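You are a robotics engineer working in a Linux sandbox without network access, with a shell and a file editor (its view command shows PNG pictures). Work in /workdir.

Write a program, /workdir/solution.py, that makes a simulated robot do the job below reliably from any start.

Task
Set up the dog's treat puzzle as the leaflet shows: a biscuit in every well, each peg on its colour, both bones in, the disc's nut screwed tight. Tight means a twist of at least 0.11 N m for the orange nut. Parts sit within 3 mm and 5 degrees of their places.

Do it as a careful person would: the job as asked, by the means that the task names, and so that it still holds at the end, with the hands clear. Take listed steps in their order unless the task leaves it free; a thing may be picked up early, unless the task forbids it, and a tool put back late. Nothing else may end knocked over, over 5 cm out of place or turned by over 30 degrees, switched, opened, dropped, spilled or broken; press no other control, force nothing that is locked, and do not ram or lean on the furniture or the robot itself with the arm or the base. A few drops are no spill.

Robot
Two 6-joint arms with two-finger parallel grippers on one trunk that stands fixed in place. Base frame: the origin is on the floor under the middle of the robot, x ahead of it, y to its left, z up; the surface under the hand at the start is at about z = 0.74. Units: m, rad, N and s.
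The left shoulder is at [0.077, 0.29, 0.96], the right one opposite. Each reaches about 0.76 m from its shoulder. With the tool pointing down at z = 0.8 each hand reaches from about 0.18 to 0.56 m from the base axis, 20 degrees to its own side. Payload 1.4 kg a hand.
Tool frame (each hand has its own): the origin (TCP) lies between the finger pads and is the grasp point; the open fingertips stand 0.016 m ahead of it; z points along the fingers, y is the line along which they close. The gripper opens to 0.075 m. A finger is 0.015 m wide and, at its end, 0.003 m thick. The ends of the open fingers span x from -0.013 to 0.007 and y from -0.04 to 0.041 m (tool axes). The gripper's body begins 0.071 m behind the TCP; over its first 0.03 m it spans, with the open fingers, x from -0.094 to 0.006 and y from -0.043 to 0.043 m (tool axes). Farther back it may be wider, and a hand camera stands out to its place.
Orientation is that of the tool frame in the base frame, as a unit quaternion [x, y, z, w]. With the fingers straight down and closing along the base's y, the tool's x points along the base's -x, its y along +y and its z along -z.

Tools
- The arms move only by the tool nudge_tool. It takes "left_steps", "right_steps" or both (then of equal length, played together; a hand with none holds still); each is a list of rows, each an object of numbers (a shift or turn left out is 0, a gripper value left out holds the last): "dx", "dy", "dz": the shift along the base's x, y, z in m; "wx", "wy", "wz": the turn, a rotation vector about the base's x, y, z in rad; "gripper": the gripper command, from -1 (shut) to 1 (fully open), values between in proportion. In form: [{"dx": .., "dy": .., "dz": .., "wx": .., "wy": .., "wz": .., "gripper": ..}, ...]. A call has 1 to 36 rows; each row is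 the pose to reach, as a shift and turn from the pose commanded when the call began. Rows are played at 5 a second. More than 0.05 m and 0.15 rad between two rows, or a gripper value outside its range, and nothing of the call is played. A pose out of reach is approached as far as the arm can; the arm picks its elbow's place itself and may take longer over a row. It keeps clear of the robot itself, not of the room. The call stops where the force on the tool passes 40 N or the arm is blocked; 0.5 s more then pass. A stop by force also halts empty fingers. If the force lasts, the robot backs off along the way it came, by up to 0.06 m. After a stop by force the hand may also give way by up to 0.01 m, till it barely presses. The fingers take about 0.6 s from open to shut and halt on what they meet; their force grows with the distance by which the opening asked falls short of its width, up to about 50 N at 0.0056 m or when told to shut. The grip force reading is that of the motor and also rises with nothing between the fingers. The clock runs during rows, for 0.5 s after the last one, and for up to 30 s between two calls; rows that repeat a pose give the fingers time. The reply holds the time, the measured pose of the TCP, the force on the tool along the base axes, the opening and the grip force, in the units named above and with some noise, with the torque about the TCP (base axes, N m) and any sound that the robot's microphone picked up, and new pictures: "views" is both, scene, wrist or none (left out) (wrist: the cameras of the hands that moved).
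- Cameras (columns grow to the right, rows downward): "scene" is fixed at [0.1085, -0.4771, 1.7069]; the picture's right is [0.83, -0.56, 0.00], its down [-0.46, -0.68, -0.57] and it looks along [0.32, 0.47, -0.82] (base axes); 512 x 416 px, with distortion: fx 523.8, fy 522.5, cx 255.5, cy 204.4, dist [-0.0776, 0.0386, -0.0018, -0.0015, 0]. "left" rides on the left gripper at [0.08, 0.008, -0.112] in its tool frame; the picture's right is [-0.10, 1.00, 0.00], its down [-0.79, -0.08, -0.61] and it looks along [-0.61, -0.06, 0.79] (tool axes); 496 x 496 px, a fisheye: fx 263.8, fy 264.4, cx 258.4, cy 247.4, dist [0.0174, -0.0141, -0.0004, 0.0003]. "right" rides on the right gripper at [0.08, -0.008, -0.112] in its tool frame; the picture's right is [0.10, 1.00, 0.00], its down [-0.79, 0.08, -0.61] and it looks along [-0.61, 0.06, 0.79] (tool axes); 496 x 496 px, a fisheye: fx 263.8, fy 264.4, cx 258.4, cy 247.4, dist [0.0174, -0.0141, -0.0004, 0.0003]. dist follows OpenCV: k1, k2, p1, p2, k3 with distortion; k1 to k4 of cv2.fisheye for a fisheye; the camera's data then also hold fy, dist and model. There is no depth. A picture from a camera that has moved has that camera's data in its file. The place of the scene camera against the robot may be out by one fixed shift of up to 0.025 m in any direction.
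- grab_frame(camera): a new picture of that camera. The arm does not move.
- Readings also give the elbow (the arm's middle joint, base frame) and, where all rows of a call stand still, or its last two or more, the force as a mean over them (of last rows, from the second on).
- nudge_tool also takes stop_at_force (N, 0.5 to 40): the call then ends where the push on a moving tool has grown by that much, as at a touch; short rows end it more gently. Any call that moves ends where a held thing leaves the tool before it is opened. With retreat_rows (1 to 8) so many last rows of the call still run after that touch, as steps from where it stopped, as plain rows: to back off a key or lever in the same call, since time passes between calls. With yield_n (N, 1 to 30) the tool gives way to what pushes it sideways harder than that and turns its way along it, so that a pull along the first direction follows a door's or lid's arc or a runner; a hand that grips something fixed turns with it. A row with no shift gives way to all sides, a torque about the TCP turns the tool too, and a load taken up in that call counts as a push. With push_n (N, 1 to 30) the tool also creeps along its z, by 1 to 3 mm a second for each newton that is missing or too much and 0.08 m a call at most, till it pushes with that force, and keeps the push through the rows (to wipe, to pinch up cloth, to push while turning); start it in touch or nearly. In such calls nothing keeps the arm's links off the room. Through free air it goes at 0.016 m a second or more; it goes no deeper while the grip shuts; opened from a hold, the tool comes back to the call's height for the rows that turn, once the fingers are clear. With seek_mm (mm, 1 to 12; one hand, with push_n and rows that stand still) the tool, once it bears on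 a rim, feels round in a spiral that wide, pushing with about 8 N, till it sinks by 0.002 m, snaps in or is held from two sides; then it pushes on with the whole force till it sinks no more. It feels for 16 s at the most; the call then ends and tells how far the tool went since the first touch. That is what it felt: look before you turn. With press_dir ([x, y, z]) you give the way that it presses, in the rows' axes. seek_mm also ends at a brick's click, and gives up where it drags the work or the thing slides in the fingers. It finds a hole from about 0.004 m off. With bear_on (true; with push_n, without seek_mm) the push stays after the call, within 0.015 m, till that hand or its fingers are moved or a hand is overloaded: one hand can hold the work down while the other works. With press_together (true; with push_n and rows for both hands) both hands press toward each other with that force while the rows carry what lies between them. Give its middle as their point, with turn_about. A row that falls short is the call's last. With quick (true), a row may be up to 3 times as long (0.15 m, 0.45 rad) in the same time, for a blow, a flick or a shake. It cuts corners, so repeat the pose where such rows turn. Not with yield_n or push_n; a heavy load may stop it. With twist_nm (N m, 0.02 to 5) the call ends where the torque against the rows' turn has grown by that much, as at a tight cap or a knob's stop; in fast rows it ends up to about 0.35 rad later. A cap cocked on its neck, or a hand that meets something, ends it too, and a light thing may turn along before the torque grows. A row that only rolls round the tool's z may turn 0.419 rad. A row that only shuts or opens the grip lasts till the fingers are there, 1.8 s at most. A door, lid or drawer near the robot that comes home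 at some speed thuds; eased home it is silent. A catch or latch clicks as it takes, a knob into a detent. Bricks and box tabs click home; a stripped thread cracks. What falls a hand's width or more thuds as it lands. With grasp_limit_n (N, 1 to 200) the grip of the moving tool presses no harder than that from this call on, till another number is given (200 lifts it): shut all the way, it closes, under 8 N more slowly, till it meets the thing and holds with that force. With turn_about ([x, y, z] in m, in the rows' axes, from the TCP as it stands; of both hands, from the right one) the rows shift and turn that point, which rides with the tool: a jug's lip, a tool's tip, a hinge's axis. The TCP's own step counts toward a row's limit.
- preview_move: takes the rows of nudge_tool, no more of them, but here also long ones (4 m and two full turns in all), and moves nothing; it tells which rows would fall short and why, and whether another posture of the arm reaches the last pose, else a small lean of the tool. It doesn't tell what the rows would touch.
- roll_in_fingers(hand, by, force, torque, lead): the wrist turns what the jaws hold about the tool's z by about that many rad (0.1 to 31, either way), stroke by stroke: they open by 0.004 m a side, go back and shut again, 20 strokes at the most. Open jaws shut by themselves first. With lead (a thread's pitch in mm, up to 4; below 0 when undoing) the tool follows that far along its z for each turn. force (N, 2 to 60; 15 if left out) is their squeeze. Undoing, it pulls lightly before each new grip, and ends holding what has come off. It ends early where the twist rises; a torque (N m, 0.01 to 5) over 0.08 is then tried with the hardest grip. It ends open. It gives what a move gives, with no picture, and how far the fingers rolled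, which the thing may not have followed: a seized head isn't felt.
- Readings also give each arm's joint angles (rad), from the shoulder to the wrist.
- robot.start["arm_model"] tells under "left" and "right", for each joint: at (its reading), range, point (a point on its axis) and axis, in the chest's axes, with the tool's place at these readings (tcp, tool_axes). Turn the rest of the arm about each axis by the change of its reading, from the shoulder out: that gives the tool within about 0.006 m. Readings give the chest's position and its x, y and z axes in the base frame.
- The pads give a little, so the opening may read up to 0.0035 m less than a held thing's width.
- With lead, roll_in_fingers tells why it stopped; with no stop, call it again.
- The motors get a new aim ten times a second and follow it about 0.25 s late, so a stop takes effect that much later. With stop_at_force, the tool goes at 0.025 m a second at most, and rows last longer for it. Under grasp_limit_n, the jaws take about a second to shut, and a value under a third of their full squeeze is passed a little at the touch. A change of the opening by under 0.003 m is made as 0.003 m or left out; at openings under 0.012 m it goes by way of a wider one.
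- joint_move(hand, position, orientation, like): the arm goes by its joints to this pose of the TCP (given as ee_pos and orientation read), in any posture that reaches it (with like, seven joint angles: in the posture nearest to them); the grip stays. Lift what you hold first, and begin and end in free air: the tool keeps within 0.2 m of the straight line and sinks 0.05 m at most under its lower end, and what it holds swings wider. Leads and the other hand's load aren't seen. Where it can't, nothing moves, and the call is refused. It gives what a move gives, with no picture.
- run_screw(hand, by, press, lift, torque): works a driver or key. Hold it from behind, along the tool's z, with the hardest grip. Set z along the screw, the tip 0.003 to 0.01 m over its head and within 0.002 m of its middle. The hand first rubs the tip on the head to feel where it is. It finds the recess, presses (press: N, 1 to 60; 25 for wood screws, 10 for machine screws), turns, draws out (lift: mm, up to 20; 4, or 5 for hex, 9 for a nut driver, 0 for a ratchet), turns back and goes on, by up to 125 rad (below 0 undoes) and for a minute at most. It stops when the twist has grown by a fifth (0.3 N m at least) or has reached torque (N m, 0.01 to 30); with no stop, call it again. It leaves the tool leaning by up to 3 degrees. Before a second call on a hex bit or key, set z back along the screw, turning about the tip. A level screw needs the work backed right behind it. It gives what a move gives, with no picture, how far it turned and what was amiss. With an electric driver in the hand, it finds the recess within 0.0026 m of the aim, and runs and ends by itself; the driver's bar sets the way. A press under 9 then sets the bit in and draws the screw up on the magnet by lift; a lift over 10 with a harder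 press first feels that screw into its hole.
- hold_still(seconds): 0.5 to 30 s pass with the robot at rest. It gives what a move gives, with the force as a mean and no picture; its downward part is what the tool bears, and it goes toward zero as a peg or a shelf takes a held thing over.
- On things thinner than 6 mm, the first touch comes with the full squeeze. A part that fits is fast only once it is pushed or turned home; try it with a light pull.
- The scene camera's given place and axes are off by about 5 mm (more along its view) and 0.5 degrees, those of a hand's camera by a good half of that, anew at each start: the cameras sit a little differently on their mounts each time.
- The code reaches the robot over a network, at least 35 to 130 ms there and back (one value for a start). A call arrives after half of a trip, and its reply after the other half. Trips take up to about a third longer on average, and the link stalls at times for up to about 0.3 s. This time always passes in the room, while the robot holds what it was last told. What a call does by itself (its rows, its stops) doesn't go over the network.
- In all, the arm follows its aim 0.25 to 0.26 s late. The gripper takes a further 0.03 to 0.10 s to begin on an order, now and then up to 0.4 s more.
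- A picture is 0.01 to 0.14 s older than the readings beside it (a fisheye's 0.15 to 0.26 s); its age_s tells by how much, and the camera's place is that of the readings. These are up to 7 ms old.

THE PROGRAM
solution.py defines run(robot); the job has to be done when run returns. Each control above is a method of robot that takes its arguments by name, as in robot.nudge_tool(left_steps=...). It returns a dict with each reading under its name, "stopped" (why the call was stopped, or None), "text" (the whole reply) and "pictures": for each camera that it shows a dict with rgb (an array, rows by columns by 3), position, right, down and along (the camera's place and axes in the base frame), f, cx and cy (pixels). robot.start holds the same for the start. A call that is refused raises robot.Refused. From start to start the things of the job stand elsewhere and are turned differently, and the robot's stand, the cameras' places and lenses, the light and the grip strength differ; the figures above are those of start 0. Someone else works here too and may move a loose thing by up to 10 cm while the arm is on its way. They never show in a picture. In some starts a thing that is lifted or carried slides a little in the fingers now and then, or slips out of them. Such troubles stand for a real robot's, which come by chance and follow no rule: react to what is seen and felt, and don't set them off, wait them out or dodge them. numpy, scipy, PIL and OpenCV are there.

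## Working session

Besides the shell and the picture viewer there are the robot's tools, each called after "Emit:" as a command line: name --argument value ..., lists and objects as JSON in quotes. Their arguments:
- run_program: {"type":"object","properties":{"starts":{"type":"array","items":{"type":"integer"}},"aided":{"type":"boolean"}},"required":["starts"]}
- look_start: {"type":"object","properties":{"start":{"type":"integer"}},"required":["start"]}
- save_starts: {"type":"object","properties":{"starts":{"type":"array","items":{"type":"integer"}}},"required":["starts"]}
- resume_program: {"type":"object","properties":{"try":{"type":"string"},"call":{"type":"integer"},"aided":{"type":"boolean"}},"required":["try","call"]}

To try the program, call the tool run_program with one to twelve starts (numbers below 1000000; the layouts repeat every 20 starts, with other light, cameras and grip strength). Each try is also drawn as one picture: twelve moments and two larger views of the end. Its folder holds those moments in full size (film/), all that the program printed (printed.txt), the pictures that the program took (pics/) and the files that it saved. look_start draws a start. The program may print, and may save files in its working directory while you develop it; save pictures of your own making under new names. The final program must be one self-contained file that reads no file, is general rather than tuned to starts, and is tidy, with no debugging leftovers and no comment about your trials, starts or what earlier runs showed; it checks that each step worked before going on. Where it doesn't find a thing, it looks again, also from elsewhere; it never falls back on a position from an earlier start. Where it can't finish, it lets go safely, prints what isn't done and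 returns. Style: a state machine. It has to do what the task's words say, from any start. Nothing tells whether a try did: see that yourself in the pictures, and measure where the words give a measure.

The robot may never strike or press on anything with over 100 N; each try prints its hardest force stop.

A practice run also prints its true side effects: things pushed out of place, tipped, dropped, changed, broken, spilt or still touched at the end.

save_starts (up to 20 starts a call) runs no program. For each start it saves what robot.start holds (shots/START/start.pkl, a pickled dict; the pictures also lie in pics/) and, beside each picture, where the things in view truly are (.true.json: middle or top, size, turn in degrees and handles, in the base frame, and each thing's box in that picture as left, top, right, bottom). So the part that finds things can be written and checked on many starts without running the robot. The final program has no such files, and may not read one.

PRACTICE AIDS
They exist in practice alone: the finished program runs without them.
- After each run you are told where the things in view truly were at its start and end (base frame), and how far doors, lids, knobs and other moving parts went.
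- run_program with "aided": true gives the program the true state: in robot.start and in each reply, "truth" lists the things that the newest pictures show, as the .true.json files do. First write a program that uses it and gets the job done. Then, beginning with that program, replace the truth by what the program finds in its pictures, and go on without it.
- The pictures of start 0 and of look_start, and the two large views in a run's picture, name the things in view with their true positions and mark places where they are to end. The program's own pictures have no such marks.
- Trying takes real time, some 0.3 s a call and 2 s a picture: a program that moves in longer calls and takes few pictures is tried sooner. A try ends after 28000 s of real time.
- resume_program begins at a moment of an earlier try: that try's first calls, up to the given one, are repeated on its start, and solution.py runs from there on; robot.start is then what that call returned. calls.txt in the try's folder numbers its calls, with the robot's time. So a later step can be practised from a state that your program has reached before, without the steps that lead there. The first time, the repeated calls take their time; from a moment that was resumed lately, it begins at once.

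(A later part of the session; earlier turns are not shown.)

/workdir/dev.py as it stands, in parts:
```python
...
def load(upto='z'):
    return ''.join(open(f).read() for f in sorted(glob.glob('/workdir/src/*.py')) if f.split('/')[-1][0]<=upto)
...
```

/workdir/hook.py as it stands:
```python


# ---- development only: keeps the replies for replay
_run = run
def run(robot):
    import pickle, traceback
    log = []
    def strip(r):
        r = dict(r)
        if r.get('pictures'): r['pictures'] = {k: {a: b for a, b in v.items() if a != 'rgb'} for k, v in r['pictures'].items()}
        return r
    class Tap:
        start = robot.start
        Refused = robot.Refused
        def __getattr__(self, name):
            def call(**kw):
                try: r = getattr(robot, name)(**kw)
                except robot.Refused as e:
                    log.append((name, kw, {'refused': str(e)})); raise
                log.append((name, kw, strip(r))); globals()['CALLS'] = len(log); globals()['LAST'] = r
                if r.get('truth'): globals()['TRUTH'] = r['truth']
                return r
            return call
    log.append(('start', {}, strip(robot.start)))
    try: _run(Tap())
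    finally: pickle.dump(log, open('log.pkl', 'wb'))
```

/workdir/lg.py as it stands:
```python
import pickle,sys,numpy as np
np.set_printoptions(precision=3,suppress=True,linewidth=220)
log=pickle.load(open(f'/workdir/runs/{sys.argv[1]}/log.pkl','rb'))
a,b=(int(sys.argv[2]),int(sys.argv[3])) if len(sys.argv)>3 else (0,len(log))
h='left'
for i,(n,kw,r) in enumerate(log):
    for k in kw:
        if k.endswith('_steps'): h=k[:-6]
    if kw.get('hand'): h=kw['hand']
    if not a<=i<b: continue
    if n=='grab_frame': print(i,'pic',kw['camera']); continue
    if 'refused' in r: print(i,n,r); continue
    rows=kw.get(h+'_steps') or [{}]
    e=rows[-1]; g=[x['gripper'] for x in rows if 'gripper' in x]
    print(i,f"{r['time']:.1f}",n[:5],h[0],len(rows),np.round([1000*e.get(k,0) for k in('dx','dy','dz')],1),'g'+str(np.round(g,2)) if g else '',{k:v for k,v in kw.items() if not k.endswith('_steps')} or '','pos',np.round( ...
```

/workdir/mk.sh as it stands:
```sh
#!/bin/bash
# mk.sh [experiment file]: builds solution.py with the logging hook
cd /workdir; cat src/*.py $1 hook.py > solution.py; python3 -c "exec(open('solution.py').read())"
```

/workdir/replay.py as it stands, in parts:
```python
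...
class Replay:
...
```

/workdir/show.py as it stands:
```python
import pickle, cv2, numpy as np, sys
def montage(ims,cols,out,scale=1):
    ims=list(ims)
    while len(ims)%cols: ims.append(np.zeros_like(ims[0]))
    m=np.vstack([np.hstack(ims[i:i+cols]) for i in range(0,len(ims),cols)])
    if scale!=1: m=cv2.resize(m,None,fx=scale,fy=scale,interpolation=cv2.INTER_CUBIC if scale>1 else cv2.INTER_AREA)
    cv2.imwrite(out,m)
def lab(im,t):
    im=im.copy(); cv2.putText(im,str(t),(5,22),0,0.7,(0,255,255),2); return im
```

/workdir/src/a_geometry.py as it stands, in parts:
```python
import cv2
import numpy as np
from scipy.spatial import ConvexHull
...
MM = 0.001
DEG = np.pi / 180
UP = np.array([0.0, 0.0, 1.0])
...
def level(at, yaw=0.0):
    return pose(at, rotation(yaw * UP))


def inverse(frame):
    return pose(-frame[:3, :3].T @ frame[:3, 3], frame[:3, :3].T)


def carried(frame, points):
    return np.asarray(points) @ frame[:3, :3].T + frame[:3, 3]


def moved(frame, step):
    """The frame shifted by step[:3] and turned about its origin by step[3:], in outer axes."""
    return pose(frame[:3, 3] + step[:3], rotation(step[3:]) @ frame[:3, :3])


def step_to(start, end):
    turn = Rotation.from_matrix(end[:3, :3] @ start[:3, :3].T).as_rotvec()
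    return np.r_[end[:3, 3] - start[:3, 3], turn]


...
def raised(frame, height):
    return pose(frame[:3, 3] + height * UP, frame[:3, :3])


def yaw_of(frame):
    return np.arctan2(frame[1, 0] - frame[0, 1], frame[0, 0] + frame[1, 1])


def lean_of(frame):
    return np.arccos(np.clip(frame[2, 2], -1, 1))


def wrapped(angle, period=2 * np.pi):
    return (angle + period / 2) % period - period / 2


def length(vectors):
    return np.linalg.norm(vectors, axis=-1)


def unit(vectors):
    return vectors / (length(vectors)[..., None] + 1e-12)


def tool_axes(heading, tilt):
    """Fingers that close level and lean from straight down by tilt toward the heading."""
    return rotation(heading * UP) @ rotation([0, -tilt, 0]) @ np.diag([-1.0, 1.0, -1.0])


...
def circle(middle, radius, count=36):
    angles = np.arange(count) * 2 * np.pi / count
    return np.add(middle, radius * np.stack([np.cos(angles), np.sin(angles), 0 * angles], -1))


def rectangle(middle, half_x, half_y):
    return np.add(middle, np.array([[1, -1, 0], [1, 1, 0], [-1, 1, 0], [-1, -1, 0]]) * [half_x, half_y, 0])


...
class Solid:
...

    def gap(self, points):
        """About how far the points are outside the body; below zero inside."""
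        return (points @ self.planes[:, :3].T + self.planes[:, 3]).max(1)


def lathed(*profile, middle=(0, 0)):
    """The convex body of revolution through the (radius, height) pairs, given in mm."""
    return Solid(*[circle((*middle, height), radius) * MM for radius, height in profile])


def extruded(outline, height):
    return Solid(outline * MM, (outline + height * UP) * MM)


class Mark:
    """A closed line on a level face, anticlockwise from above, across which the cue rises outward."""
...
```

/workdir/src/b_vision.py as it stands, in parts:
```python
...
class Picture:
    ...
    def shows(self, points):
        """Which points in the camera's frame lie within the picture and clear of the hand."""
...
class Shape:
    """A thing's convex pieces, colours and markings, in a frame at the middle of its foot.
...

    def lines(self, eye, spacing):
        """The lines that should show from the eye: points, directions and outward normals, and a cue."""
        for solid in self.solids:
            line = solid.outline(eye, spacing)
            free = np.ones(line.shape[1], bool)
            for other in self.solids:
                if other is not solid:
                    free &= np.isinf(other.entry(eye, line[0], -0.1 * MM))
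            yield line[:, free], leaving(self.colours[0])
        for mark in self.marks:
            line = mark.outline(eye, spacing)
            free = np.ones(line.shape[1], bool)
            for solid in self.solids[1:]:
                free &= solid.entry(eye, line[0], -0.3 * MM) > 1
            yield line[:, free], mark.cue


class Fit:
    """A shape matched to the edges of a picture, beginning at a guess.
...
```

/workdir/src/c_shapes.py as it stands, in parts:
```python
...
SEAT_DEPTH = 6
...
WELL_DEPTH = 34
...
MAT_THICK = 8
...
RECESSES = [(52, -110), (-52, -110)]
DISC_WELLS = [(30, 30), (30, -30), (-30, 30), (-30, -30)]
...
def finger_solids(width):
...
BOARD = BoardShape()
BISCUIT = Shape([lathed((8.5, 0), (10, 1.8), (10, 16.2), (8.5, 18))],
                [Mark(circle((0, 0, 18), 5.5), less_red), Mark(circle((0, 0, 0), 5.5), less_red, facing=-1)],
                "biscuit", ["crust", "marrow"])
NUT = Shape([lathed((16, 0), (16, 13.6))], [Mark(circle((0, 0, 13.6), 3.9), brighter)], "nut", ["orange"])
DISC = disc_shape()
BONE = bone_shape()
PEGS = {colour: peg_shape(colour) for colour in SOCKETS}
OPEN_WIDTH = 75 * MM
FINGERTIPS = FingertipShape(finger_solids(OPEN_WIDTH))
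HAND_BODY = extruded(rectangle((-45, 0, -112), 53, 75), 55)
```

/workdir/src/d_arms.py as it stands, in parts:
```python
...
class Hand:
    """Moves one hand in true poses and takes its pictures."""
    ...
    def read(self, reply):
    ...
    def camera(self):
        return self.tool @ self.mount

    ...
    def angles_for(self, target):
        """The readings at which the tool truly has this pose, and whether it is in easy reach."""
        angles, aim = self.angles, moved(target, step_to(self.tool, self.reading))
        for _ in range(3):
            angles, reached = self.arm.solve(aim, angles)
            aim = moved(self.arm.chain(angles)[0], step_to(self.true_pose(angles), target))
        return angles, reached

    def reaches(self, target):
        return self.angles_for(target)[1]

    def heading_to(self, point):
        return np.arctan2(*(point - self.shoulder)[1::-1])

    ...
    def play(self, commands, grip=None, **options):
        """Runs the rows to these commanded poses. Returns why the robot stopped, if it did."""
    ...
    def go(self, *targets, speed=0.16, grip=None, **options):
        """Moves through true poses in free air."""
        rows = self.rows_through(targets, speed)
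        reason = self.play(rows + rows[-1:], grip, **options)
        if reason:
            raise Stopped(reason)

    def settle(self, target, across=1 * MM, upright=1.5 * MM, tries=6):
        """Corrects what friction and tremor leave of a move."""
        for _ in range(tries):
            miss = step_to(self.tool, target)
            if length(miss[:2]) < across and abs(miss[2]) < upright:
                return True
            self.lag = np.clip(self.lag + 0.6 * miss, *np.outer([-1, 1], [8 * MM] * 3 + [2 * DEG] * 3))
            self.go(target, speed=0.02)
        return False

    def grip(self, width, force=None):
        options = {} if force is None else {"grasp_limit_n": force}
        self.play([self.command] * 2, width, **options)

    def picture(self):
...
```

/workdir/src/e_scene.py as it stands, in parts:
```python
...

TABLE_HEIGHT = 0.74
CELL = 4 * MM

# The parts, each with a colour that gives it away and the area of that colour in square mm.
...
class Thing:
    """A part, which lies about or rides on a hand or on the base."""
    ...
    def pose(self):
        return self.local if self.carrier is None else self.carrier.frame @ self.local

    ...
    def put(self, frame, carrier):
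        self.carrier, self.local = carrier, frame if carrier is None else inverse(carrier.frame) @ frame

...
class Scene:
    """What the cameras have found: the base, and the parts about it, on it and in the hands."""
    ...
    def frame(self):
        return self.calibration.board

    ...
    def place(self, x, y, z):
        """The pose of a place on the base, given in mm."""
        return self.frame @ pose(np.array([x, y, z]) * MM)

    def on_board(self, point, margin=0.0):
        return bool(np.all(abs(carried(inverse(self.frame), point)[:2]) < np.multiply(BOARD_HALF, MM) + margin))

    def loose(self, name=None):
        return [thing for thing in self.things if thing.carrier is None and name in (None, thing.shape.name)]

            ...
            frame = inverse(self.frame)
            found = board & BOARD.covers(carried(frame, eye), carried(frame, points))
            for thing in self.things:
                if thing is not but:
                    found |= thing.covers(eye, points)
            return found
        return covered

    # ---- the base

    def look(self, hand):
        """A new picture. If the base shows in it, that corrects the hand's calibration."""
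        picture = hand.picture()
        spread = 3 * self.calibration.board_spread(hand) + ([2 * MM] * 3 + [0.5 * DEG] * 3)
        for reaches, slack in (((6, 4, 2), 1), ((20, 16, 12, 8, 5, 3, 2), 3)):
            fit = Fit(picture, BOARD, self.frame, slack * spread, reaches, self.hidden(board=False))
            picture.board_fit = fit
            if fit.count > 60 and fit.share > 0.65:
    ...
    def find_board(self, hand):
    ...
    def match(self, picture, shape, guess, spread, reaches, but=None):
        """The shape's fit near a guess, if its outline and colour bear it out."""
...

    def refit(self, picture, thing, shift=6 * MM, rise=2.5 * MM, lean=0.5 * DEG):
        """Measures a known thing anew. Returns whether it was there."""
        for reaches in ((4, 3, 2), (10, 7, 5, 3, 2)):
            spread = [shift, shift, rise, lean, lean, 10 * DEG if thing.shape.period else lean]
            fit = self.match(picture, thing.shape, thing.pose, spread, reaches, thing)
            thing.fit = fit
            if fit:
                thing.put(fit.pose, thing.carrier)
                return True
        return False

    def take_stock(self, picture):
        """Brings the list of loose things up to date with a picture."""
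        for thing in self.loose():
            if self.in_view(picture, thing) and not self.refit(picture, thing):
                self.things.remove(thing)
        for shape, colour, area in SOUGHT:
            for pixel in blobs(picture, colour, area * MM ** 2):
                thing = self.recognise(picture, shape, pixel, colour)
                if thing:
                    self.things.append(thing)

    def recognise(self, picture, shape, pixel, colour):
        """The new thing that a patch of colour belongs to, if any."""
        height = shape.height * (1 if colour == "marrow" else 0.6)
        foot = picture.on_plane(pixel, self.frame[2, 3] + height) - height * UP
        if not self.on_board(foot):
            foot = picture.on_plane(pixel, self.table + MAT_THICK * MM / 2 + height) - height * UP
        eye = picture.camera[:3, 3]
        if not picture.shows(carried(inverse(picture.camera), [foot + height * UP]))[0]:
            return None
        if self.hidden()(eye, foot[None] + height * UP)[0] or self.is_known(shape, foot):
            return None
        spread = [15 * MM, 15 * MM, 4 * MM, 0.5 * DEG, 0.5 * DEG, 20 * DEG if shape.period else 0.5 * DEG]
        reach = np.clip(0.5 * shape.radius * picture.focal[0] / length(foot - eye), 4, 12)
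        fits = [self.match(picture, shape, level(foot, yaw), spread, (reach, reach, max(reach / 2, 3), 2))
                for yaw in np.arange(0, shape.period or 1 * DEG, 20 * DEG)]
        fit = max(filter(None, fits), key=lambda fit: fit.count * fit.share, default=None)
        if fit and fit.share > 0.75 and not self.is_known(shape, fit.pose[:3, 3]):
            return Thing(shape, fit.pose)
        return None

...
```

```bash
cd /workdir && python3 - <<'EOF'
import re
def sub(f,a,b,n=1):
    s=open(f).read(); assert a in s,(f,a); open(f,'w').write(s.replace(a,b,n))
sub('src/c_shapes.py','NUT = Shape([lathed((16, 0), (16, 13.6))], [Mark(circle((0, 0, 13.6), 3.9), brighter)], "nut", ["orange"])',
 'NUT = Shape([lathed((17.8, 0), (17.8, 15.2))], [Mark(circle((0, 0, 15.2), 4.3), brighter)], "nut", ["orange"])')
sub('src/c_shapes.py','HAND_BODY = extruded(rectangle((-45, 0, -112), 53, 75), 55)',
'''HAND_BODY = extruded(rectangle((-45, 0, -112), 53, 75), 55)
CAMERA_BODY = extruded(rectangle((80, 0, -135), 22, 25), 40)


@functools.lru_cache
def hand_shape(width):
    return Shape([*finger_solids(width), HAND_BODY, CAMERA_BODY])''')
sub('src/a_geometry.py','import cv2\n','import functools\n\nimport cv2\n')
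sub('src/b_vision.py','''    def lines(self, eye, spacing):
        """The lines that''','''    def gap(self, points):
        return min(solid.gap(points).min() for solid in self.solids)

    def gap_to(self, other, frame):
        """About how far off another shape is, whose pose is given in this one's frame."""
        apart = length(carried(frame, other.middle) - self.middle) - self.extent - other.extent
        if apart > 30 * MM:
            return apart
        return min(self.gap(carried(frame, other.points)), other.gap(carried(inverse(frame), self.points)))

    def lines(self, eye, spacing):
        """The lines that''')
sub('src/d_arms.py','''    def reaches(self, target):
        return self.angles_for(target)[1]
''','''    def bend_at(self, target):
        """How far the elbow is from straight at this pose; zero where it is out of reach."""
        angles, reached = self.angles_for(target)
        return angles[2] if reached else 0.0

    def reaches(self, target):
        return self.bend_at(target) > 0
''')
s=open('src/e_scene.py').read()
a=s.index('    def refit('); b=s.index('    def take_stock(')
s=s[:a]+'''    def ground(self, point):
        """About the height that a loose thing stands at here."""
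        return self.frame[2, 3] if self.on_board(point) else self.table + MAT_THICK * MM / 2

    def refit(self, picture, thing, shift=6 * MM, rise=3 * MM, lean=0.5 * DEG):
        """Measures a known thing anew. Returns whether it was there."""
        guess, shape = thing.pose, thing.shape
        if thing.carrier is None:
            sight = thing.middle - picture.camera[:3, 3]
            guess = level(guess[:3, 3] + sight * (self.ground(guess[:3, 3]) - guess[2, 3]) / sight[2], yaw_of(guess))
        for reaches in ((4, 3, 2), (10, 7, 5, 3, 2)):
            spread = [shift, shift, rise, lean, lean, 10 * DEG if shape.period else lean]
            fit = self.match(picture, shape, guess, spread, reaches, thing)
            thing.fit = fit
            if fit:
                thing.put(fit.pose, thing.carrier)
                return True
        return False

'''+s[b:]
s=s.replace('''        if not picture.shows(carried(inverse(picture.camera), [foot + height * UP]))[0]:
            return None''','''        if foot[0] > FARTHEST or not picture.shows(carried(inverse(picture.camera), [foot + height * UP]))[0]:
            return None''').replace('TABLE_HEIGHT = 0.74\n','TABLE_HEIGHT = 0.74\nFARTHEST = 0.74\n')
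s=s.replace('''    # ---- the base
''','''    def room(self, shape, frame, but=None):
        """About how far a shape at this pose is from the base and from what stands about."""
        others = [(thing.shape, thing.pose) for thing in self.things if thing is not but and thing.carrier in (None, self)]
        return min(shape.gap_to(other, inverse(frame) @ at) for other, at in [(BOARD, self.frame), *others])

    # ---- the base
''')
open('src/e_scene.py','w').write(s)
EOF
cat > src/f_moves.py <<'EOF'


# ---------------------------------------------------------------- what a hand can do

TIP_REACH = 14.7 * MM
HOVER = 14 * MM
CARRY_SPEED = 0.12

# How each kind of part is held: its width there, the opening to come with, the fingertips' height on it, the force.
Hold = collections.namedtuple("Hold", "width opening height force")
HOLDS = {BISCUIT: Hold(20 * MM, 40 * MM, 7 * MM, 5), NUT: Hold(35.5 * MM, 56 * MM, 3.5 * MM, 15),
         DISC: Hold(32 * MM, 56 * MM, 10 * MM, 30), BONE: Hold(18 * MM, 42 * MM, 10 * MM, 20),
         **{peg: Hold(33.5 * MM, 56 * MM, 24 * MM, 20) for peg in PEGS.values()}}

# The hand's way of taking a thing, and the turn about the upright that it gives it.
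Plan = collections.namedtuple("Plan", "cost heading tilt turn")

# Views of the base for a hand's calibration: the tool's offset (y toward the hand's side), its turn and tilt.
CALIBRATION_VIEWS = [((-0.04, 0.04, 0.10), 0, 10), ((-0.04, 0.14, 0.10), -45, 0), ((-0.03, -0.04, 0.10), 45, 10),
                     ((-0.06, -0.03, 0.17), 10, 0), ((-0.13, 0.08, 0.08), 0, 20), ((0.0, 0.10, 0.09), -20, 0),
                     ((-0.02, 0.0, 0.08), 0, 20)]


class Setback(Exception):
    """A step did not work out."""


def grip_pose(shape, foot, heading, tilt):
    axes = tool_axes(heading, tilt)
    tip = foot + (HOLDS[shape].height + 7 * MM * np.sin(tilt)) * UP
    return pose(tip - TIP_REACH * axes[:, 2], axes)


class Worker:
    """One hand's skills."""

    def __init__(self, robot, side, scene):
        self.hand, self.scene = Hand(robot, side, scene.calibration), scene
        self.outward = 1 if side == "left" else -1

    @property
    def held(self):
        return next((thing for thing in self.scene.things if thing.carrier is self.hand), None)

    # ---- getting about

    def drawn_in(self, target):
        """The pose, brought toward the shoulder till it is in easy reach."""
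        inward = unit((self.hand.shoulder - target[:3, 3]) * [1, 1, 0])
        for distance in np.arange(0, 0.2, 0.01):
            nearer = pose(target[:3, 3] + distance * inward, target[:3, :3])
            if self.hand.reaches(nearer):
                return nearer
        raise Setback("a pose is out of reach")

    def stance(self, point, turn=0.0, tilt=0.0):
        """A pose at the point, as little tilted as the reach allows."""
        point = np.array(point)
        for tilt in np.arange(tilt, 37 * DEG, 2 * DEG):
            target = pose(point, tool_axes(self.hand.heading_to(point) + turn, tilt))
            if self.hand.reaches(target):
                return target
        return self.drawn_in(target)

    def room(self, tool):
        """How far the hand and its load would be from everything else."""
        room = self.scene.room(hand_shape(round(self.hand.width, 2)), tool)
        return min(room, self.scene.room(self.held.shape, tool @ self.held.local)) if self.held else room

    def travel(self, target, grip=None):
        """Goes to a pose, no higher over what lies between than is needed."""
        start = self.hand.tool
        step = step_to(start, target)
        height = min(start[2, 3], target[2, 3])
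        for share in np.linspace(0, 1, int(length(step[:2]) / 0.02) + 3)[1:-1]:
            between = moved(start, share * step)
            while self.room(raised(between, height - between[2, 3])) < 11 * MM and height < 0.95:
                height += 5 * MM
        ways = [self.drawn_in(raised(end, height - end[2, 3])) for end in (start, target) if end[2, 3] < height - 2 * MM]
        self.hand.go(*ways, target, speed=CARRY_SPEED if self.held else 0.16, grip=grip)

    def park(self):
        self.travel(self.stance((0.30, self.outward * 0.44, 0.96)))

    # ---- looking

    def look(self):
        picture = self.scene.look(self.hand)
        self.scene.take_stock(picture)
        return picture

    def calibrate(self):
        hand, scene = self.hand, self.scene
        for x, y in ((0.42, 0.085), (0.36, 0.0), (0.36, 0.2)):
            hand.go(self.stance((x, y, 0.95)), grip=OPEN_WIDTH)
            if scene.find_board(hand):
                break
        else:
            raise Setback("the base was not found")
        for (dx, dy, dz), turn, tilt in CALIBRATION_VIEWS:
            point = scene.frame[:3, 3] + [dx, self.outward * dy + 0.02 * (self.outward - 1) - 0.02 * self.outward, dz]
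            hand.go(self.stance(point, self.outward * turn * DEG, tilt * DEG))
            picture = scene.look(hand)
            if turn == 0:
                self.see_fingers(picture)

    def see_fingers(self, picture):
        picture = copy.copy(picture)
        picture.camera, picture.fingers = self.hand.mount, ()
        fit = Fit(picture, FINGERTIPS, np.eye(4), [3 * MM] * 3 + [0.5 * DEG] * 3, (8, 5, 3, 2))
        if fit.share > 0.6:
            self.scene.calibration.see_fingers(self.hand, fit)

    def survey(self, bearings, radius=0.42):
        for bearing in np.multiply(bearings, self.outward * DEG):
            x, y = self.hand.shoulder[:2] + radius * np.array([np.cos(bearing), np.sin(bearing)])
            self.travel(self.stance((x, y, 0.92)))
            self.look()

    # ---- planning

    def grip_cost(self, thing, foot, heading, tilt, rise):
        """How awkward it is to hold the thing at this place and to rise from there."""
        tool = grip_pose(thing.shape, foot, heading, tilt)
        bend = min(self.hand.bend_at(tool), self.hand.bend_at(raised(tool, rise)) + 0.05)
        if bend < 0.65:
            return np.inf
        return 60 * max(0.85 - bend, 0) + 0.05 * abs(wrapped(heading - self.hand.heading_to(foot))) / DEG

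    def taking_cost(self, thing, heading, tilt):
        foot, hold = thing.pose[:3, 3], HOLDS[thing.shape]
        cost = self.grip_cost(thing, foot, heading, tilt, thing.shape.height - hold.height + HOVER)
        if cost == np.inf:
            return cost
        tool = grip_pose(thing.shape, foot, heading, tilt)
        room = self.scene.room(hand_shape(hold.opening), tool, but=thing)
        return cost + 3 * max(8 - room / MM, 0) if room > 1 * MM else np.inf

    def headings(self, shape, frame):
        """A bone is held across its shaft, the other parts any way round."""
        bearing = self.hand.heading_to(frame[:3, 3])
        if shape is BONE:
            return [bearing + wrapped(yaw_of(frame) - bearing, np.pi)]
        return bearing + np.array([0, 20, -20, 40, -40, 60, -60]) * DEG

    def plan(self, thing, goal, rise):
        """The easiest way for this hand to bring a thing to the goal, or None."""
        plans = []
        for tilt in np.arange(10, 37, 2) * DEG:
            if plans and min(plans).cost < tilt / DEG:
                break
            taking = min((self.taking_cost(thing, heading, tilt), heading)
                         for heading in self.headings(thing.shape, thing.pose))
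            if taking[0] == np.inf:
                continue
            giving = min((self.grip_cost(thing, goal[:3, 3], heading, tilt, rise), heading)
                         for heading in self.headings(thing.shape, goal)[:1])
            if giving[0] < np.inf:
                plans.append(Plan(tilt / DEG + taking[0] + giving[0], taking[1], tilt, giving[1] - taking[1]))
        return min(plans, default=None)

    # ---- taking and giving

    def take(self, thing, plan):
        hand, scene, hold = self.hand, self.scene, HOLDS[thing.shape]
        slant = plan.heading - yaw_of(thing.pose)

        def over(height):
            heading = yaw_of(thing.pose) + slant if thing.shape is BONE else plan.heading
            return raised(grip_pose(thing.shape, thing.pose[:3, 3], heading, plan.tilt), height)

        rise = thing.shape.height - hold.height + HOVER
        self.travel(over(rise), grip=hold.opening)
        self.look()
        if thing not in scene.things:
            raise Setback(f"the {thing.shape.name} is not where it was")
        hand.settle(over(rise), 2 * MM, 5 * MM)
        hand.go(over(2 * MM), speed=0.06)
        for _ in range(3):
            if not scene.refit(scene.look(hand), thing):
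                raise Setback(f"the {thing.shape.name} is not between the fingers")
            trace("take", thing, step_to(hand.tool, over(0)))
            if hand.settle(over(0), 1.5 * MM, 2 * MM) < 4 * MM:
                break
        hand.grip(0, hold.force)
        trace("width", thing, [hand.width])
        if not -5 * MM < hand.width - hold.width < 3 * MM:
            raise Setback(f"the fingers did not close on the {thing.shape.name}")
        thing.put(thing.pose, hand)
        thing.local[1, 3] = 0
        hand.go(raised(hand.tool, rise), speed=0.06)

    def check_load(self):
        """Measures how the load sits in the fingers, and the hand against the base."""
        thing = self.held
        before = thing.pose
        if not self.scene.refit(self.scene.look(self.hand), thing, 3 * MM, 3 * MM, 2 * DEG):
            raise Setback(f"the {thing.shape.name} is not in the fingers")
        trace("load", thing, thing.local[:3, 3], lean_of(thing.pose) / DEG)

    def bring(self, goal, height, across):
        """Holds the load this high over its goal, which is a Thing that marks the place."""
        def tool():
            return raised(goal.pose, height) @ inverse(self.held.local)

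        self.travel(tool())
        for _ in range(4):
            self.check_load()
            trace("bring", self.held, step_to(self.hand.tool, tool()))
            if self.hand.settle(tool(), across, 3 * MM) < 3 * MM:
                break

    def lower(self, goal, height):
        self.hand.go(raised(goal.pose, height + 2 * MM) @ inverse(self.held.local), speed=0.04)
        self.hand.settle(raised(goal.pose, height) @ inverse(self.held.local), 1.5 * MM, 2 * MM, tries=3)
        trace("lower", self.held, step_to(self.held.pose, raised(goal.pose, height)))

    def press(self, force, seek=None, rows=3):
        """Pushes the load straight down, feeling about for the way in if told how far."""
        hand = self.hand
        options = {"seek_mm": seek} if seek else {}
        hand.play([hand.command] * rows, push_n=force, press_dir=[0, 0, -1], **options)
        hand.command, hand.lag = hand.reading, np.zeros(6)
        trace("press", self.held, self.held.pose[:3, 3], hand.reply["stopped"], hand.reply["text"].split("time:")[0][:300])

    def release(self, goal, play=8 * MM):
        hand, thing = self.hand, self.held
        hand.grip(HOLDS[thing.shape].width + play)
        thing.put(goal.pose, goal.carrier)
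        hand.go(self.drawn_in(raised(hand.tool, thing.shape.height - HOLDS[thing.shape].height + 2 * HOVER)), speed=0.06)
EOF
python3 - <<'EOF'
def sub(f,a,b,n=1):
    s=open(f).read(); assert a in s,(f,a); open(f,'w').write(s.replace(a,b,n))
sub('/workdir/src/a_geometry.py','import functools\n','import collections\nimport copy\nimport functools\n')
s=open('/workdir/src/d_arms.py').read()
a=s.index('    def settle('); b=s.index('    def grip(')
s=s[:a]+'''    def settle(self, target, across=1 * MM, upright=1.5 * MM, tries=6):
        """Corrects what friction and tremor leave of a move. Returns how far off the tool was."""
        first = step_to(self.tool, target)
        for attempt in range(tries):
            miss = step_to(self.tool, target)
            if length(miss[:2]) < across and abs(miss[2]) < upright and length(miss[3:]) < 1.5 * DEG:
                break
            if attempt:
                self.lag = np.clip(self.lag + 0.6 * miss, *np.outer([-1, 1], [8 * MM] * 3 + [2 * DEG] * 3))
            self.go(target, speed=0.03)
        trace("settle", None, step_to(self.tool, target), attempt)
        return length(first[:3])

'''+s[b:]
open('/workdir/src/d_arms.py','w').write(s)
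EOF
cat >> hook.py <<'EOF'

def trace(what, thing=None, numbers=(), *more):
    print(globals().get('CALLS'), what, thing.shape.name if thing else '', np.round(np.array(numbers, float) * 1000, 1).tolist(), *[round(m, 2) if isinstance(m, float) else m for m in more])
EOF
cat > x3.py <<'EOF'

def mark(sc, shape, at):
    t = Thing(shape, at); return t
def board_goal(sc, shape, x, y, z):
    t = Thing(shape, pose(np.array([x, y, z]) * MM)); t.carrier = sc; return t
def turned(goal, thing, plan):
    goal.put(level(goal.pose[:3, 3], yaw_of(thing.pose) + plan.turn), goal.carrier)

def run(robot):
    sc = Scene(); R = Worker(robot, 'right', sc)
    R.calibrate(); R.survey((-35, -10, 15))
    print([(t.shape.name, t.pose[:3, 3].round(3).tolist()) for t in sc.things])
    for well in (*RECESSES, (-30, -30)):
        thing = min(sc.loose('biscuit'), key=lambda t: t.pose[0, 3] - t.pose[1, 3])
        goal = board_goal(sc, BISCUIT, *well, -WELL_DEPTH)
        plan = R.plan(thing, goal.pose, 50 * MM); print(plan)
        R.take(thing, plan); turned(goal, thing, plan)
        R.check_load()
        R.bring(goal, WELL_DEPTH * MM + 14 * MM, 1.5 * MM)
        rim = WELL_DEPTH - (0 if well in DISC_WELLS else SEAT_DEPTH)
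        R.lower(goal, (rim - 9) * MM)
        R.check_load()
        R.release(goal, 5 * MM)
        R.look()
    R.travel(R.stance(sc.frame[:3, 3] + [-0.02, -0.08, 0.12])); R.look()
    for name, at in (('biscuit', (0.36, 0.03)), ('nut', (0.36, -0.04))):
        thing = sc.loose(name)[0]
        goal = mark(sc, thing.shape, level((*at, sc.table)))
        plan = R.plan(thing, goal.pose, 30 * MM); print(plan)
        R.take(thing, plan); turned(goal, thing, plan)
        R.check_load()
        R.bring(goal, 14 * MM, 5 * MM)
        R.lower(goal, 0)
        R.check_load()
        R.release(goal, 12 * MM)
        R.look()
    for recess in RECESSES:
        thing = sc.loose('bone')[0]
        goal = board_goal(sc, BONE, *recess, -SEAT_DEPTH)
        plan = R.plan(thing, goal.pose, 30 * MM); print(plan)
        R.take(thing, plan); turned(goal, thing, plan)
        goal.local[:3, :3] = np.diag(np.sign(np.diag(goal.local)[:3]))
        R.check_load()
        R.bring(goal, 14 * MM, 0.8 * MM)
        R.press(8, 4)
        R.check_load(); trace('seat', thing, step_to(goal.pose, thing.pose))
        R.release(goal, 12 * MM)
        sc.refit(R.look(), thing); trace('seated', thing, step_to(goal.pose, thing.pose))
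    R.park()
EOF
./mk.sh x3.py
```

```text
(no output)
```

Emit:
run_program --starts '[0]' --aided true

```text
start 0: the program crashed; ended at 4 s after 1 calls; force stops 0; side effects: none; picture: runs/010_start0/film.png
truly, at the start (base frame, m): treat puzzle base middle [0.53, 0.085, 0.779], turned -90.0 degrees; dog biscuit middle [0.437, -0.2, 0.757], turned -168.0 degrees; dog biscuit middle [0.449, -0.255, 0.757], turned -128.0 degrees; dog biscuit middle [0.46, -0.31, 0.757], turned -88.0 degrees; dog biscuit middle [0.49, -0.192, 0.757], turned -48.0 degrees; dog biscuit middle [0.501, -0.247, 0.757], turned -8.0 degrees; dog biscuit middle [0.513, -0.302, 0.757], turned 32.0 degrees; dog biscuit middle [0.542, -0.184, 0.757], turned 72.0 degrees; dog biscuit middle [0.554, -0.239, 0.757], turned 112.0 degrees; dog biscuit middle [0.565, -0.293, 0.757], turned 152.0 degrees; red peg middle [0.462, 0.368, 0.769], turned -168.0 degrees; yellow peg middle [0.449, 0.433, 0.769], turned -168.0 degrees; blue peg middle [0.476, 0.303, 0.769], turned -168.0 degrees; bone lid middle [0.632, -0.154, 0.76], turned -78.0 degrees; bone lid middle [0.647, -0.228, 0.76], turned -78.0 degrees; green disc middle [0.609, 0.399, 0.761], turned -138.0 degrees
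truly, at the end (base frame, m): treat puzzle base middle [0.53, 0.085, 0.779], turned -90.0 degrees; dog biscuit middle [0.437, -0.2, 0.757], turned -168.0 degrees; dog biscuit middle [0.449, -0.255, 0.757], turned -128.0 degrees; dog biscuit middle [0.46, -0.31, 0.757], turned -88.0 degrees; dog biscuit middle [0.49, -0.192, 0.757], turned -48.0 degrees; dog biscuit middle [0.501, -0.247, 0.757], turned -8.0 degrees; dog biscuit middle [0.513, -0.302, 0.757], turned 32.0 degrees; dog biscuit middle [0.542, -0.184, 0.757], turned 72.0 degrees; dog biscuit middle [0.554, -0.239, 0.757], turned 112.0 degrees; dog biscuit middle [0.565, -0.293, 0.757], turned 152.0 degrees; red peg middle [0.462, 0.368, 0.769], turned -168.0 degrees; yellow peg middle [0.449, 0.433, 0.769], turned -168.0 degrees; blue peg middle [0.476, 0.303, 0.769], turned -168.0 degrees; bone lid middle [0.632, -0.154, 0.76], turned -78.0 degrees; bone lid middle [0.647, -0.228, 0.76], turned -78.0 degrees; green disc middle [0.609, 0.399, 0.761], turned -138.0 degrees
Traceback (most recent call last):
  File "solution.py", line 1330, in run
    try: _run(Tap())
         ~~~~^^^^^^^
  File "solution.py", line 1267, in run
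    R.calibrate(); R.survey((-35, -10, 15))
    ~~~~~~~~~~~^^
  File "solution.py", line 1121, in calibrate
    hand.go(self.stance((x, y, 0.95)), grip=OPEN_WIDTH)
    ~~~~~~~^^^^^^^^^^^^^^^^^^^^^^^^^^^^^^^^^^^^^^^^^^^^
  File "solution.py", line 768, in go
    raise Stopped(reason)
<run_path>.Stopped: out of reach
```

```bash
cd /workdir && python3 lg.py 010_start0 0 3 q; python3 -c "
import pickle; L=pickle.load(open('runs/010_start0/log.pkl','rb')); print(L[1][2]['text'][:700]); print(L[1][1]['right_steps'][-1])"
```

```text
0 0.0 start l 1 [0 0 0]   pos [311.7 119.  970.7] F [0.3, -1.0, -1.3] Tz 0.0 w 0.075 0.2 ('q', [0.545, 0.279, 0.0, 1.543, 1.314, 1.562, 0.545]) 
1 4.2 nudge r 23 [156.9 556.1 -19.1] g[1.]  pos [390.3 -13.9 953.2] F [-1.5, -2.6, -0.8] Tz -0.02 w 0.0748 0.1 ('q', [0.7, 0.489, 0.0, 1.318, 0.986, 1.545, 0.042]) 
time: 4.2
left_ee_pos: [0.3117, 0.1203, 0.9706]
left_orientation: [-0.002, 1.0, -0.003, 0.001]
left_ft_force: [-1.2, 0.7, 0.4]
left_torque: [-0.13, -0.08, 0.12]
left_width: 0.0748
left_grasp_force: 0.1
left_joint angles: [0.545, 0.279, 0.0, 1.543, 1.316, 1.567, 0.548]
left_elbow: [0.139, 0.252, 1.214]
right_ee_pos: [0.3903, -0.0139, 0.9532]
right_orientation: [-0.321, 0.931, 0.075, 0.157]
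right_ft_force: [-1.5, -2.6, -0.8]
right_torque: [0.11, 0.03, -0.02]
right_width: 0.0748
right_grasp_force: 0.1
right_joint angles: [0.7, 0.489, 0.0, 1.318, 0.986, 1.545, 0.042]
right_elbow: [0.17, -0.207, 1.1929]
right hand out of reach, approached as far as the arm can: row 17 (row 17: the arm would meet 
{'dx': 0.15694074972496486, 'dy': 0.5561036923186322, 'dz': -0.01910213523375892, 'wx': 0.2077846547955184, 'wy': -0.41296444553613737, 'wz': 0.8048860719346511}
```

```bash
cd /workdir && sed -i "s/sc = Scene(); R = Worker(robot, 'right', sc)/sc = Scene(); R = Worker(robot, 'right', sc); L = Worker(robot, 'left', sc); L.park()/" x3.py && ./mk.sh x3.py
```

```text
(no output)
```

Emit:
run_program --starts '[0]' --aided true

```text
start 0: the program crashed; ended at 14 s after 7 calls; force stops 0; side effects: none; picture: runs/011_start0/film.png
truly, at the start (base frame, m): treat puzzle base middle [0.53, 0.085, 0.779], turned -90.0 degrees; dog biscuit middle [0.437, -0.2, 0.757], turned -168.0 degrees; dog biscuit middle [0.449, -0.255, 0.757], turned -128.0 degrees; dog biscuit middle [0.46, -0.31, 0.757], turned -88.0 degrees; dog biscuit middle [0.49, -0.192, 0.757], turned -48.0 degrees; dog biscuit middle [0.501, -0.247, 0.757], turned -8.0 degrees; dog biscuit middle [0.513, -0.302, 0.757], turned 32.0 degrees; dog biscuit middle [0.542, -0.184, 0.757], turned 72.0 degrees; dog biscuit middle [0.554, -0.239, 0.757], turned 112.0 degrees; dog biscuit middle [0.565, -0.293, 0.757], turned 152.0 degrees; red peg middle [0.462, 0.368, 0.769], turned -168.0 degrees; yellow peg middle [0.449, 0.433, 0.769], turned -168.0 degrees; blue peg middle [0.476, 0.303, 0.769], turned -168.0 degrees; bone lid middle [0.632, -0.154, 0.76], turned -78.0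 degrees; bone lid middle [0.647, -0.228, 0.76], turned -78.0 degrees; green disc middle [0.609, 0.399, 0.761], turned -138.0 degrees
truly, at the end (base frame, m): treat puzzle base middle [0.53, 0.085, 0.779], turned -90.0 degrees; dog biscuit middle [0.437, -0.2, 0.757], turned -168.0 degrees; dog biscuit middle [0.449, -0.255, 0.757], turned -128.0 degrees; dog biscuit middle [0.46, -0.31, 0.757], turned -88.0 degrees; dog biscuit middle [0.49, -0.192, 0.757], turned -48.0 degrees; dog biscuit middle [0.501, -0.247, 0.757], turned -8.0 degrees; dog biscuit middle [0.513, -0.302, 0.757], turned 32.0 degrees; dog biscuit middle [0.542, -0.184, 0.757], turned 72.0 degrees; dog biscuit middle [0.554, -0.239, 0.757], turned 112.0 degrees; dog biscuit middle [0.565, -0.293, 0.757], turned 152.0 degrees; red peg middle [0.462, 0.368, 0.769], turned -168.0 degrees; yellow peg middle [0.449, 0.433, 0.769], turned -168.0 degrees; blue peg middle [0.476, 0.303, 0.769], turned -168.0 degrees; bone lid middle [0.632, -0.154, 0.76], turned -78.0 degrees; bone lid middle [0.647, -0.228, 0.76], turned -78.0 degrees; green disc middle [0.609, 0.399, 0.761], turned -138.0 degrees
Traceback (most recent call last):
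  File "solution.py", line 1330, in run
    try: _run(Tap())
         ~~~~^^^^^^^
  File "solution.py", line 1267, in run
    R.calibrate(); R.survey((-35, -10, 15))
    ~~~~~~~~~~~^^
  File "solution.py", line 1131, in calibrate
    self.see_fingers(picture)
    ~~~~~~~~~~~~~~~~^^^^^^^^^
  File "solution.py", line 1136, in see_fingers
    fit = Fit(picture, FINGERTIPS, np.eye(4), [3 * MM] * 3 + [0.5 * DEG] * 3, (8, 5, 3, 2))
  File "solution.py", line 340, in __init__
    points, normals, targets, strong = self.measure(reach)
                                       ~~~~~~~~~~~~^^^^^^^
  File "solution.py", line 363, in measure
    for line, cue in self.shape.lines(eye, 2.5 * length(eye - self.shape.middle) / picture.focal[0]):
                     ~~~~~~~~~~~~~~~~^^^^^^^^^^^^^^^^^^^^^^^^^^^^^^^^^^^^^^^^^^^^^^^^^^^^^^^^^^^^^^^
  File "solution.py", line 476, in lines
    for line, _ in super().lines(eye, spacing):
                   ~~~~~~~~~~~~~^^^^^^^^^^^^^^
  File "solution.py", line 318, in lines
    yield line[:, free], leaving(self.colours[0])
                                 ~~~~~~~~~~~~^^^
IndexError: tuple index out of range
```

```bash
cd /workdir && sed -i 's/^FINGERTIPS = FingertipShape(finger_solids(OPEN_WIDTH))/FINGERTIPS = FingertipShape(finger_solids(OPEN_WIDTH), colours=["cream"])/' src/c_shapes.py && ./mk.sh x3.py; python3 -m pyflakes solution.py 2>&1 | head -3
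cat > rp.py <<'EOF'
# replays a log through the current solution.py
import sys,os
from replay import *
g={'__name__':'s'}; exec(compile(open('/workdir/solution.py').read(),'solution.py','exec'),g)
R=Replay(sys.argv[1],int(sys.argv[2]) if len(sys.argv)>2 else None); R.env=g
try: g['_run'](R)
except End as e: print('END',e)
EOF
python3 rp.py 011_start0
```

```text
python3.13: No module named pyflakes
END end
```

Emit:
run_program --starts '[0]' --aided true

```text
start 0: the program crashed; ended at 77 s after 50 calls; force stops 0; side effects: dog biscuit is still touched; picture: runs/012_start0/film.png
truly, at the start (base frame, m): treat puzzle base middle [0.53, 0.085, 0.779], turned -90.0 degrees; dog biscuit middle [0.437, -0.2, 0.757], turned -168.0 degrees; dog biscuit middle [0.449, -0.255, 0.757], turned -128.0 degrees; dog biscuit middle [0.46, -0.31, 0.757], turned -88.0 degrees; dog biscuit middle [0.49, -0.192, 0.757], turned -48.0 degrees; dog biscuit middle [0.501, -0.247, 0.757], turned -8.0 degrees; dog biscuit middle [0.513, -0.302, 0.757], turned 32.0 degrees; dog biscuit middle [0.542, -0.184, 0.757], turned 72.0 degrees; dog biscuit middle [0.554, -0.239, 0.757], turned 112.0 degrees; dog biscuit middle [0.565, -0.293, 0.757], turned 152.0 degrees; red peg middle [0.462, 0.368, 0.769], turned -168.0 degrees; yellow peg middle [0.449, 0.433, 0.769], turned -168.0 degrees; blue peg middle [0.476, 0.303, 0.769], turned -168.0 degrees; bone lid middle [0.632, -0.154, 0.76], turned -78.0 degrees; bone lid middle [0.647, -0.228, 0.76], turned -78.0 degrees; green disc middle [0.609, 0.399, 0.761], turned -138.0 degrees
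truly, at the end (base frame, m): treat puzzle base middle [0.53, 0.085, 0.779], turned -90.0 degrees; dog biscuit middle [0.583, -0.027, 0.803], turned -156.0 degrees; dog biscuit middle [0.449, -0.255, 0.757], turned -128.0 degrees; dog biscuit middle [0.46, -0.31, 0.757], turned -88.0 degrees; dog biscuit middle [0.49, -0.192, 0.757], turned -48.0 degrees; dog biscuit middle [0.501, -0.247, 0.757], turned -8.0 degrees; dog biscuit middle [0.513, -0.302, 0.757], turned 32.0 degrees; dog biscuit middle [0.542, -0.184, 0.757], turned 72.0 degrees; dog biscuit middle [0.554, -0.239, 0.757], turned 112.0 degrees; dog biscuit middle [0.565, -0.293, 0.757], turned 152.0 degrees; red peg middle [0.462, 0.368, 0.769], turned -168.0 degrees; yellow peg middle [0.449, 0.433, 0.769], turned -168.0 degrees; blue peg middle [0.476, 0.303, 0.769], turned -168.0 degrees; bone lid middle [0.632, -0.154, 0.76], turned -78.0 degrees; bone lid middle [0.647, -0.228, 0.76], turned -78.0 degrees; green disc middle [0.609, 0.399, 0.761], turned -138.0 degrees
[('bone', [0.64, -0.151, 0.748]), ('biscuit', [0.467, -0.307, 0.748]), ('biscuit', [0.454, -0.252, 0.749]), ('biscuit', [0.442, -0.196, 0.749]), ('biscuit', [0.508, -0.243, 0.748]), ('biscuit', [0.495, -0.187, 0.748]), ('biscuit', [0.549, -0.179, 0.748]), ('biscuit', [0.52, -0.298, 0.748]), ('biscuit', [0.573, -0.29, 0.748]), ('biscuit', [0.561, -0.234, 0.748]), ('bone', [0.656, -0.226, 0.749])]
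Plan(cost=np.float64(28.0), heading=np.float64(0.26524324244380193), tilt=np.float64(0.4886921905584123), turn=np.float64(0.21884432163911882))
39 settle  [-0.5, -0.3, 1.8, -3.6, -0.7, 4.6] 1
42 take biscuit [-1.4, -0.9, -2.9, -2.3, 1.1, 1.8]
44 settle  [0.2, -0.3, 0.1, -2.1, 0.8, 1.3] 2
45 width biscuit [18.7]
48 load biscuit [6.0, -0.1, 22.7] 1.66
Traceback (most recent call last):
  File "solution.py", line 1330, in run
    try: _run(Tap())
         ~~~~^^^^^^^
  File "solution.py", line 1275, in run
    R.bring(goal, WELL_DEPTH * MM + 14 * MM, 1.5 * MM)
    ~~~~~~~^^^^^^^^^^^^^^^^^^^^^^^^^^^^^^^^^^^^^^^^^^^
  File "solution.py", line 1234, in bring
    self.check_load()
    ~~~~~~~~~~~~~~~^^
  File "solution.py", line 1224, in check_load
    raise Setback(f"the {thing.shape.name} is not in the fingers")
<run_path>.Setback: the biscuit is not in the fingers
```

```bash
cd /workdir && python3 lg.py 012_start0 36 51; cat > vw.py <<'EOF'
# vw.py run a b [crop] : montage of wrist pictures whose call numbers lie in [a,b], turned upright
import sys
from show import *
from replay import *
run=sys.argv[1]; R=Replay(run); a,b=int(sys.argv[2]),int(sys.argv[3]); crop=int(sys.argv[4]) if len(sys.argv)>4 else 0
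step=int(sys.argv[5]) if len(sys.argv)>5 else 1
ims=[]
for i,(n,kw,r) in enumerate(R.log):
    if a<=i<=b and n=='grab_frame':
        im=cv2.imread(r['pictures'][kw['camera']]['file'])
        if crop: im=im[max(225-crop,0):225+crop,258-crop:258+crop]
        im=cv2.resize((255*(im/255)**0.75).astype(np.uint8)[::-1,::-1],(400,400),interpolation=cv2.INTER_CUBIC)
        ims.append(lab(im,i))
ims=ims[::step]; montage(ims[:9],min(3,len(ims)),'tmp/a.png')
EOF
python3 vw.py 012_start0 37 50 110
```

```text
36 58.4 hold_ r 1 [0 0 0]  {'seconds': 0.5} pos [ 434.  -195.5  800.5] F [0.18, -0.15, 0.4] Tz -0.01 w 0.04 0.0  
37 pic right
38 60.4 nudge r 4 [-1.2 -1.   4.2]   pos [ 431.8 -195.4  799.3] F [0.6, 0.1, -0.7] Tz 0.0 w 0.04 0.0  
39 62.1 nudge r 5 [ -0.    0.2 -23. ]   pos [ 432.7 -195.4  779. ] F [0.2, 0.3, 0.3] Tz 0.01 w 0.04 0.1  
40 63.2 hold_ r 1 [0 0 0]  {'seconds': 0.5} pos [ 432.7 -195.5  779. ] F [-0.07, -0.11, 0.62] Tz 0.03 w 0.04 0.0  
41 pic right
42 64.8 nudge r 3 [ 0.1 -0.9 -2.1]   pos [ 433.1 -195.5  778.2] F [0.2, -0.3, 0.4] Tz 0.0 w 0.04 0.0  
43 66.1 nudge r 3 [-1.  -0.8 -1.3]   pos [ 431.3 -196.5  776. ] F [0.3, 1.0, 0.2] Tz -0.03 w 0.04 0.0  
44 68.5 nudge r 2 [0. 0. 0.] g[-1.] {'grasp_limit_n': 5} pos [ 432.  -196.3  776.2] F [0.19, 0.04, 1.17] Tz 0.0 w 0.0187 4.2  
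45 70.2 nudge r 5 [ 0.6  0.1 25.1]   pos [ 429.1 -196.6  797.3] F [2.9, 1.1, -2.3] Tz 0.0 w 0.0187 4.3  
46 71.4 hold_ r 1 [0 0 0]  {'seconds': 0.5} pos [ 429.1 -196.6  797.1] F [0.22, -0.06, -0.76] Tz 0.02 w 0.0187 4.3  
47 pic right
48 75.3 nudge r 15 [143.2 177.9  21.6]   pos [575.5 -20.4 825.1] F [-1.9, -0.5, 0.5] Tz -0.01 w 0.0187 4.3  
49 76.5 hold_ r 1 [0 0 0]  {'seconds': 0.5} pos [575.5 -20.4 825.1] F [-2.05, -1.19, -0.46] Tz -0.03 w 0.0187 4.3  
50 pic right
```

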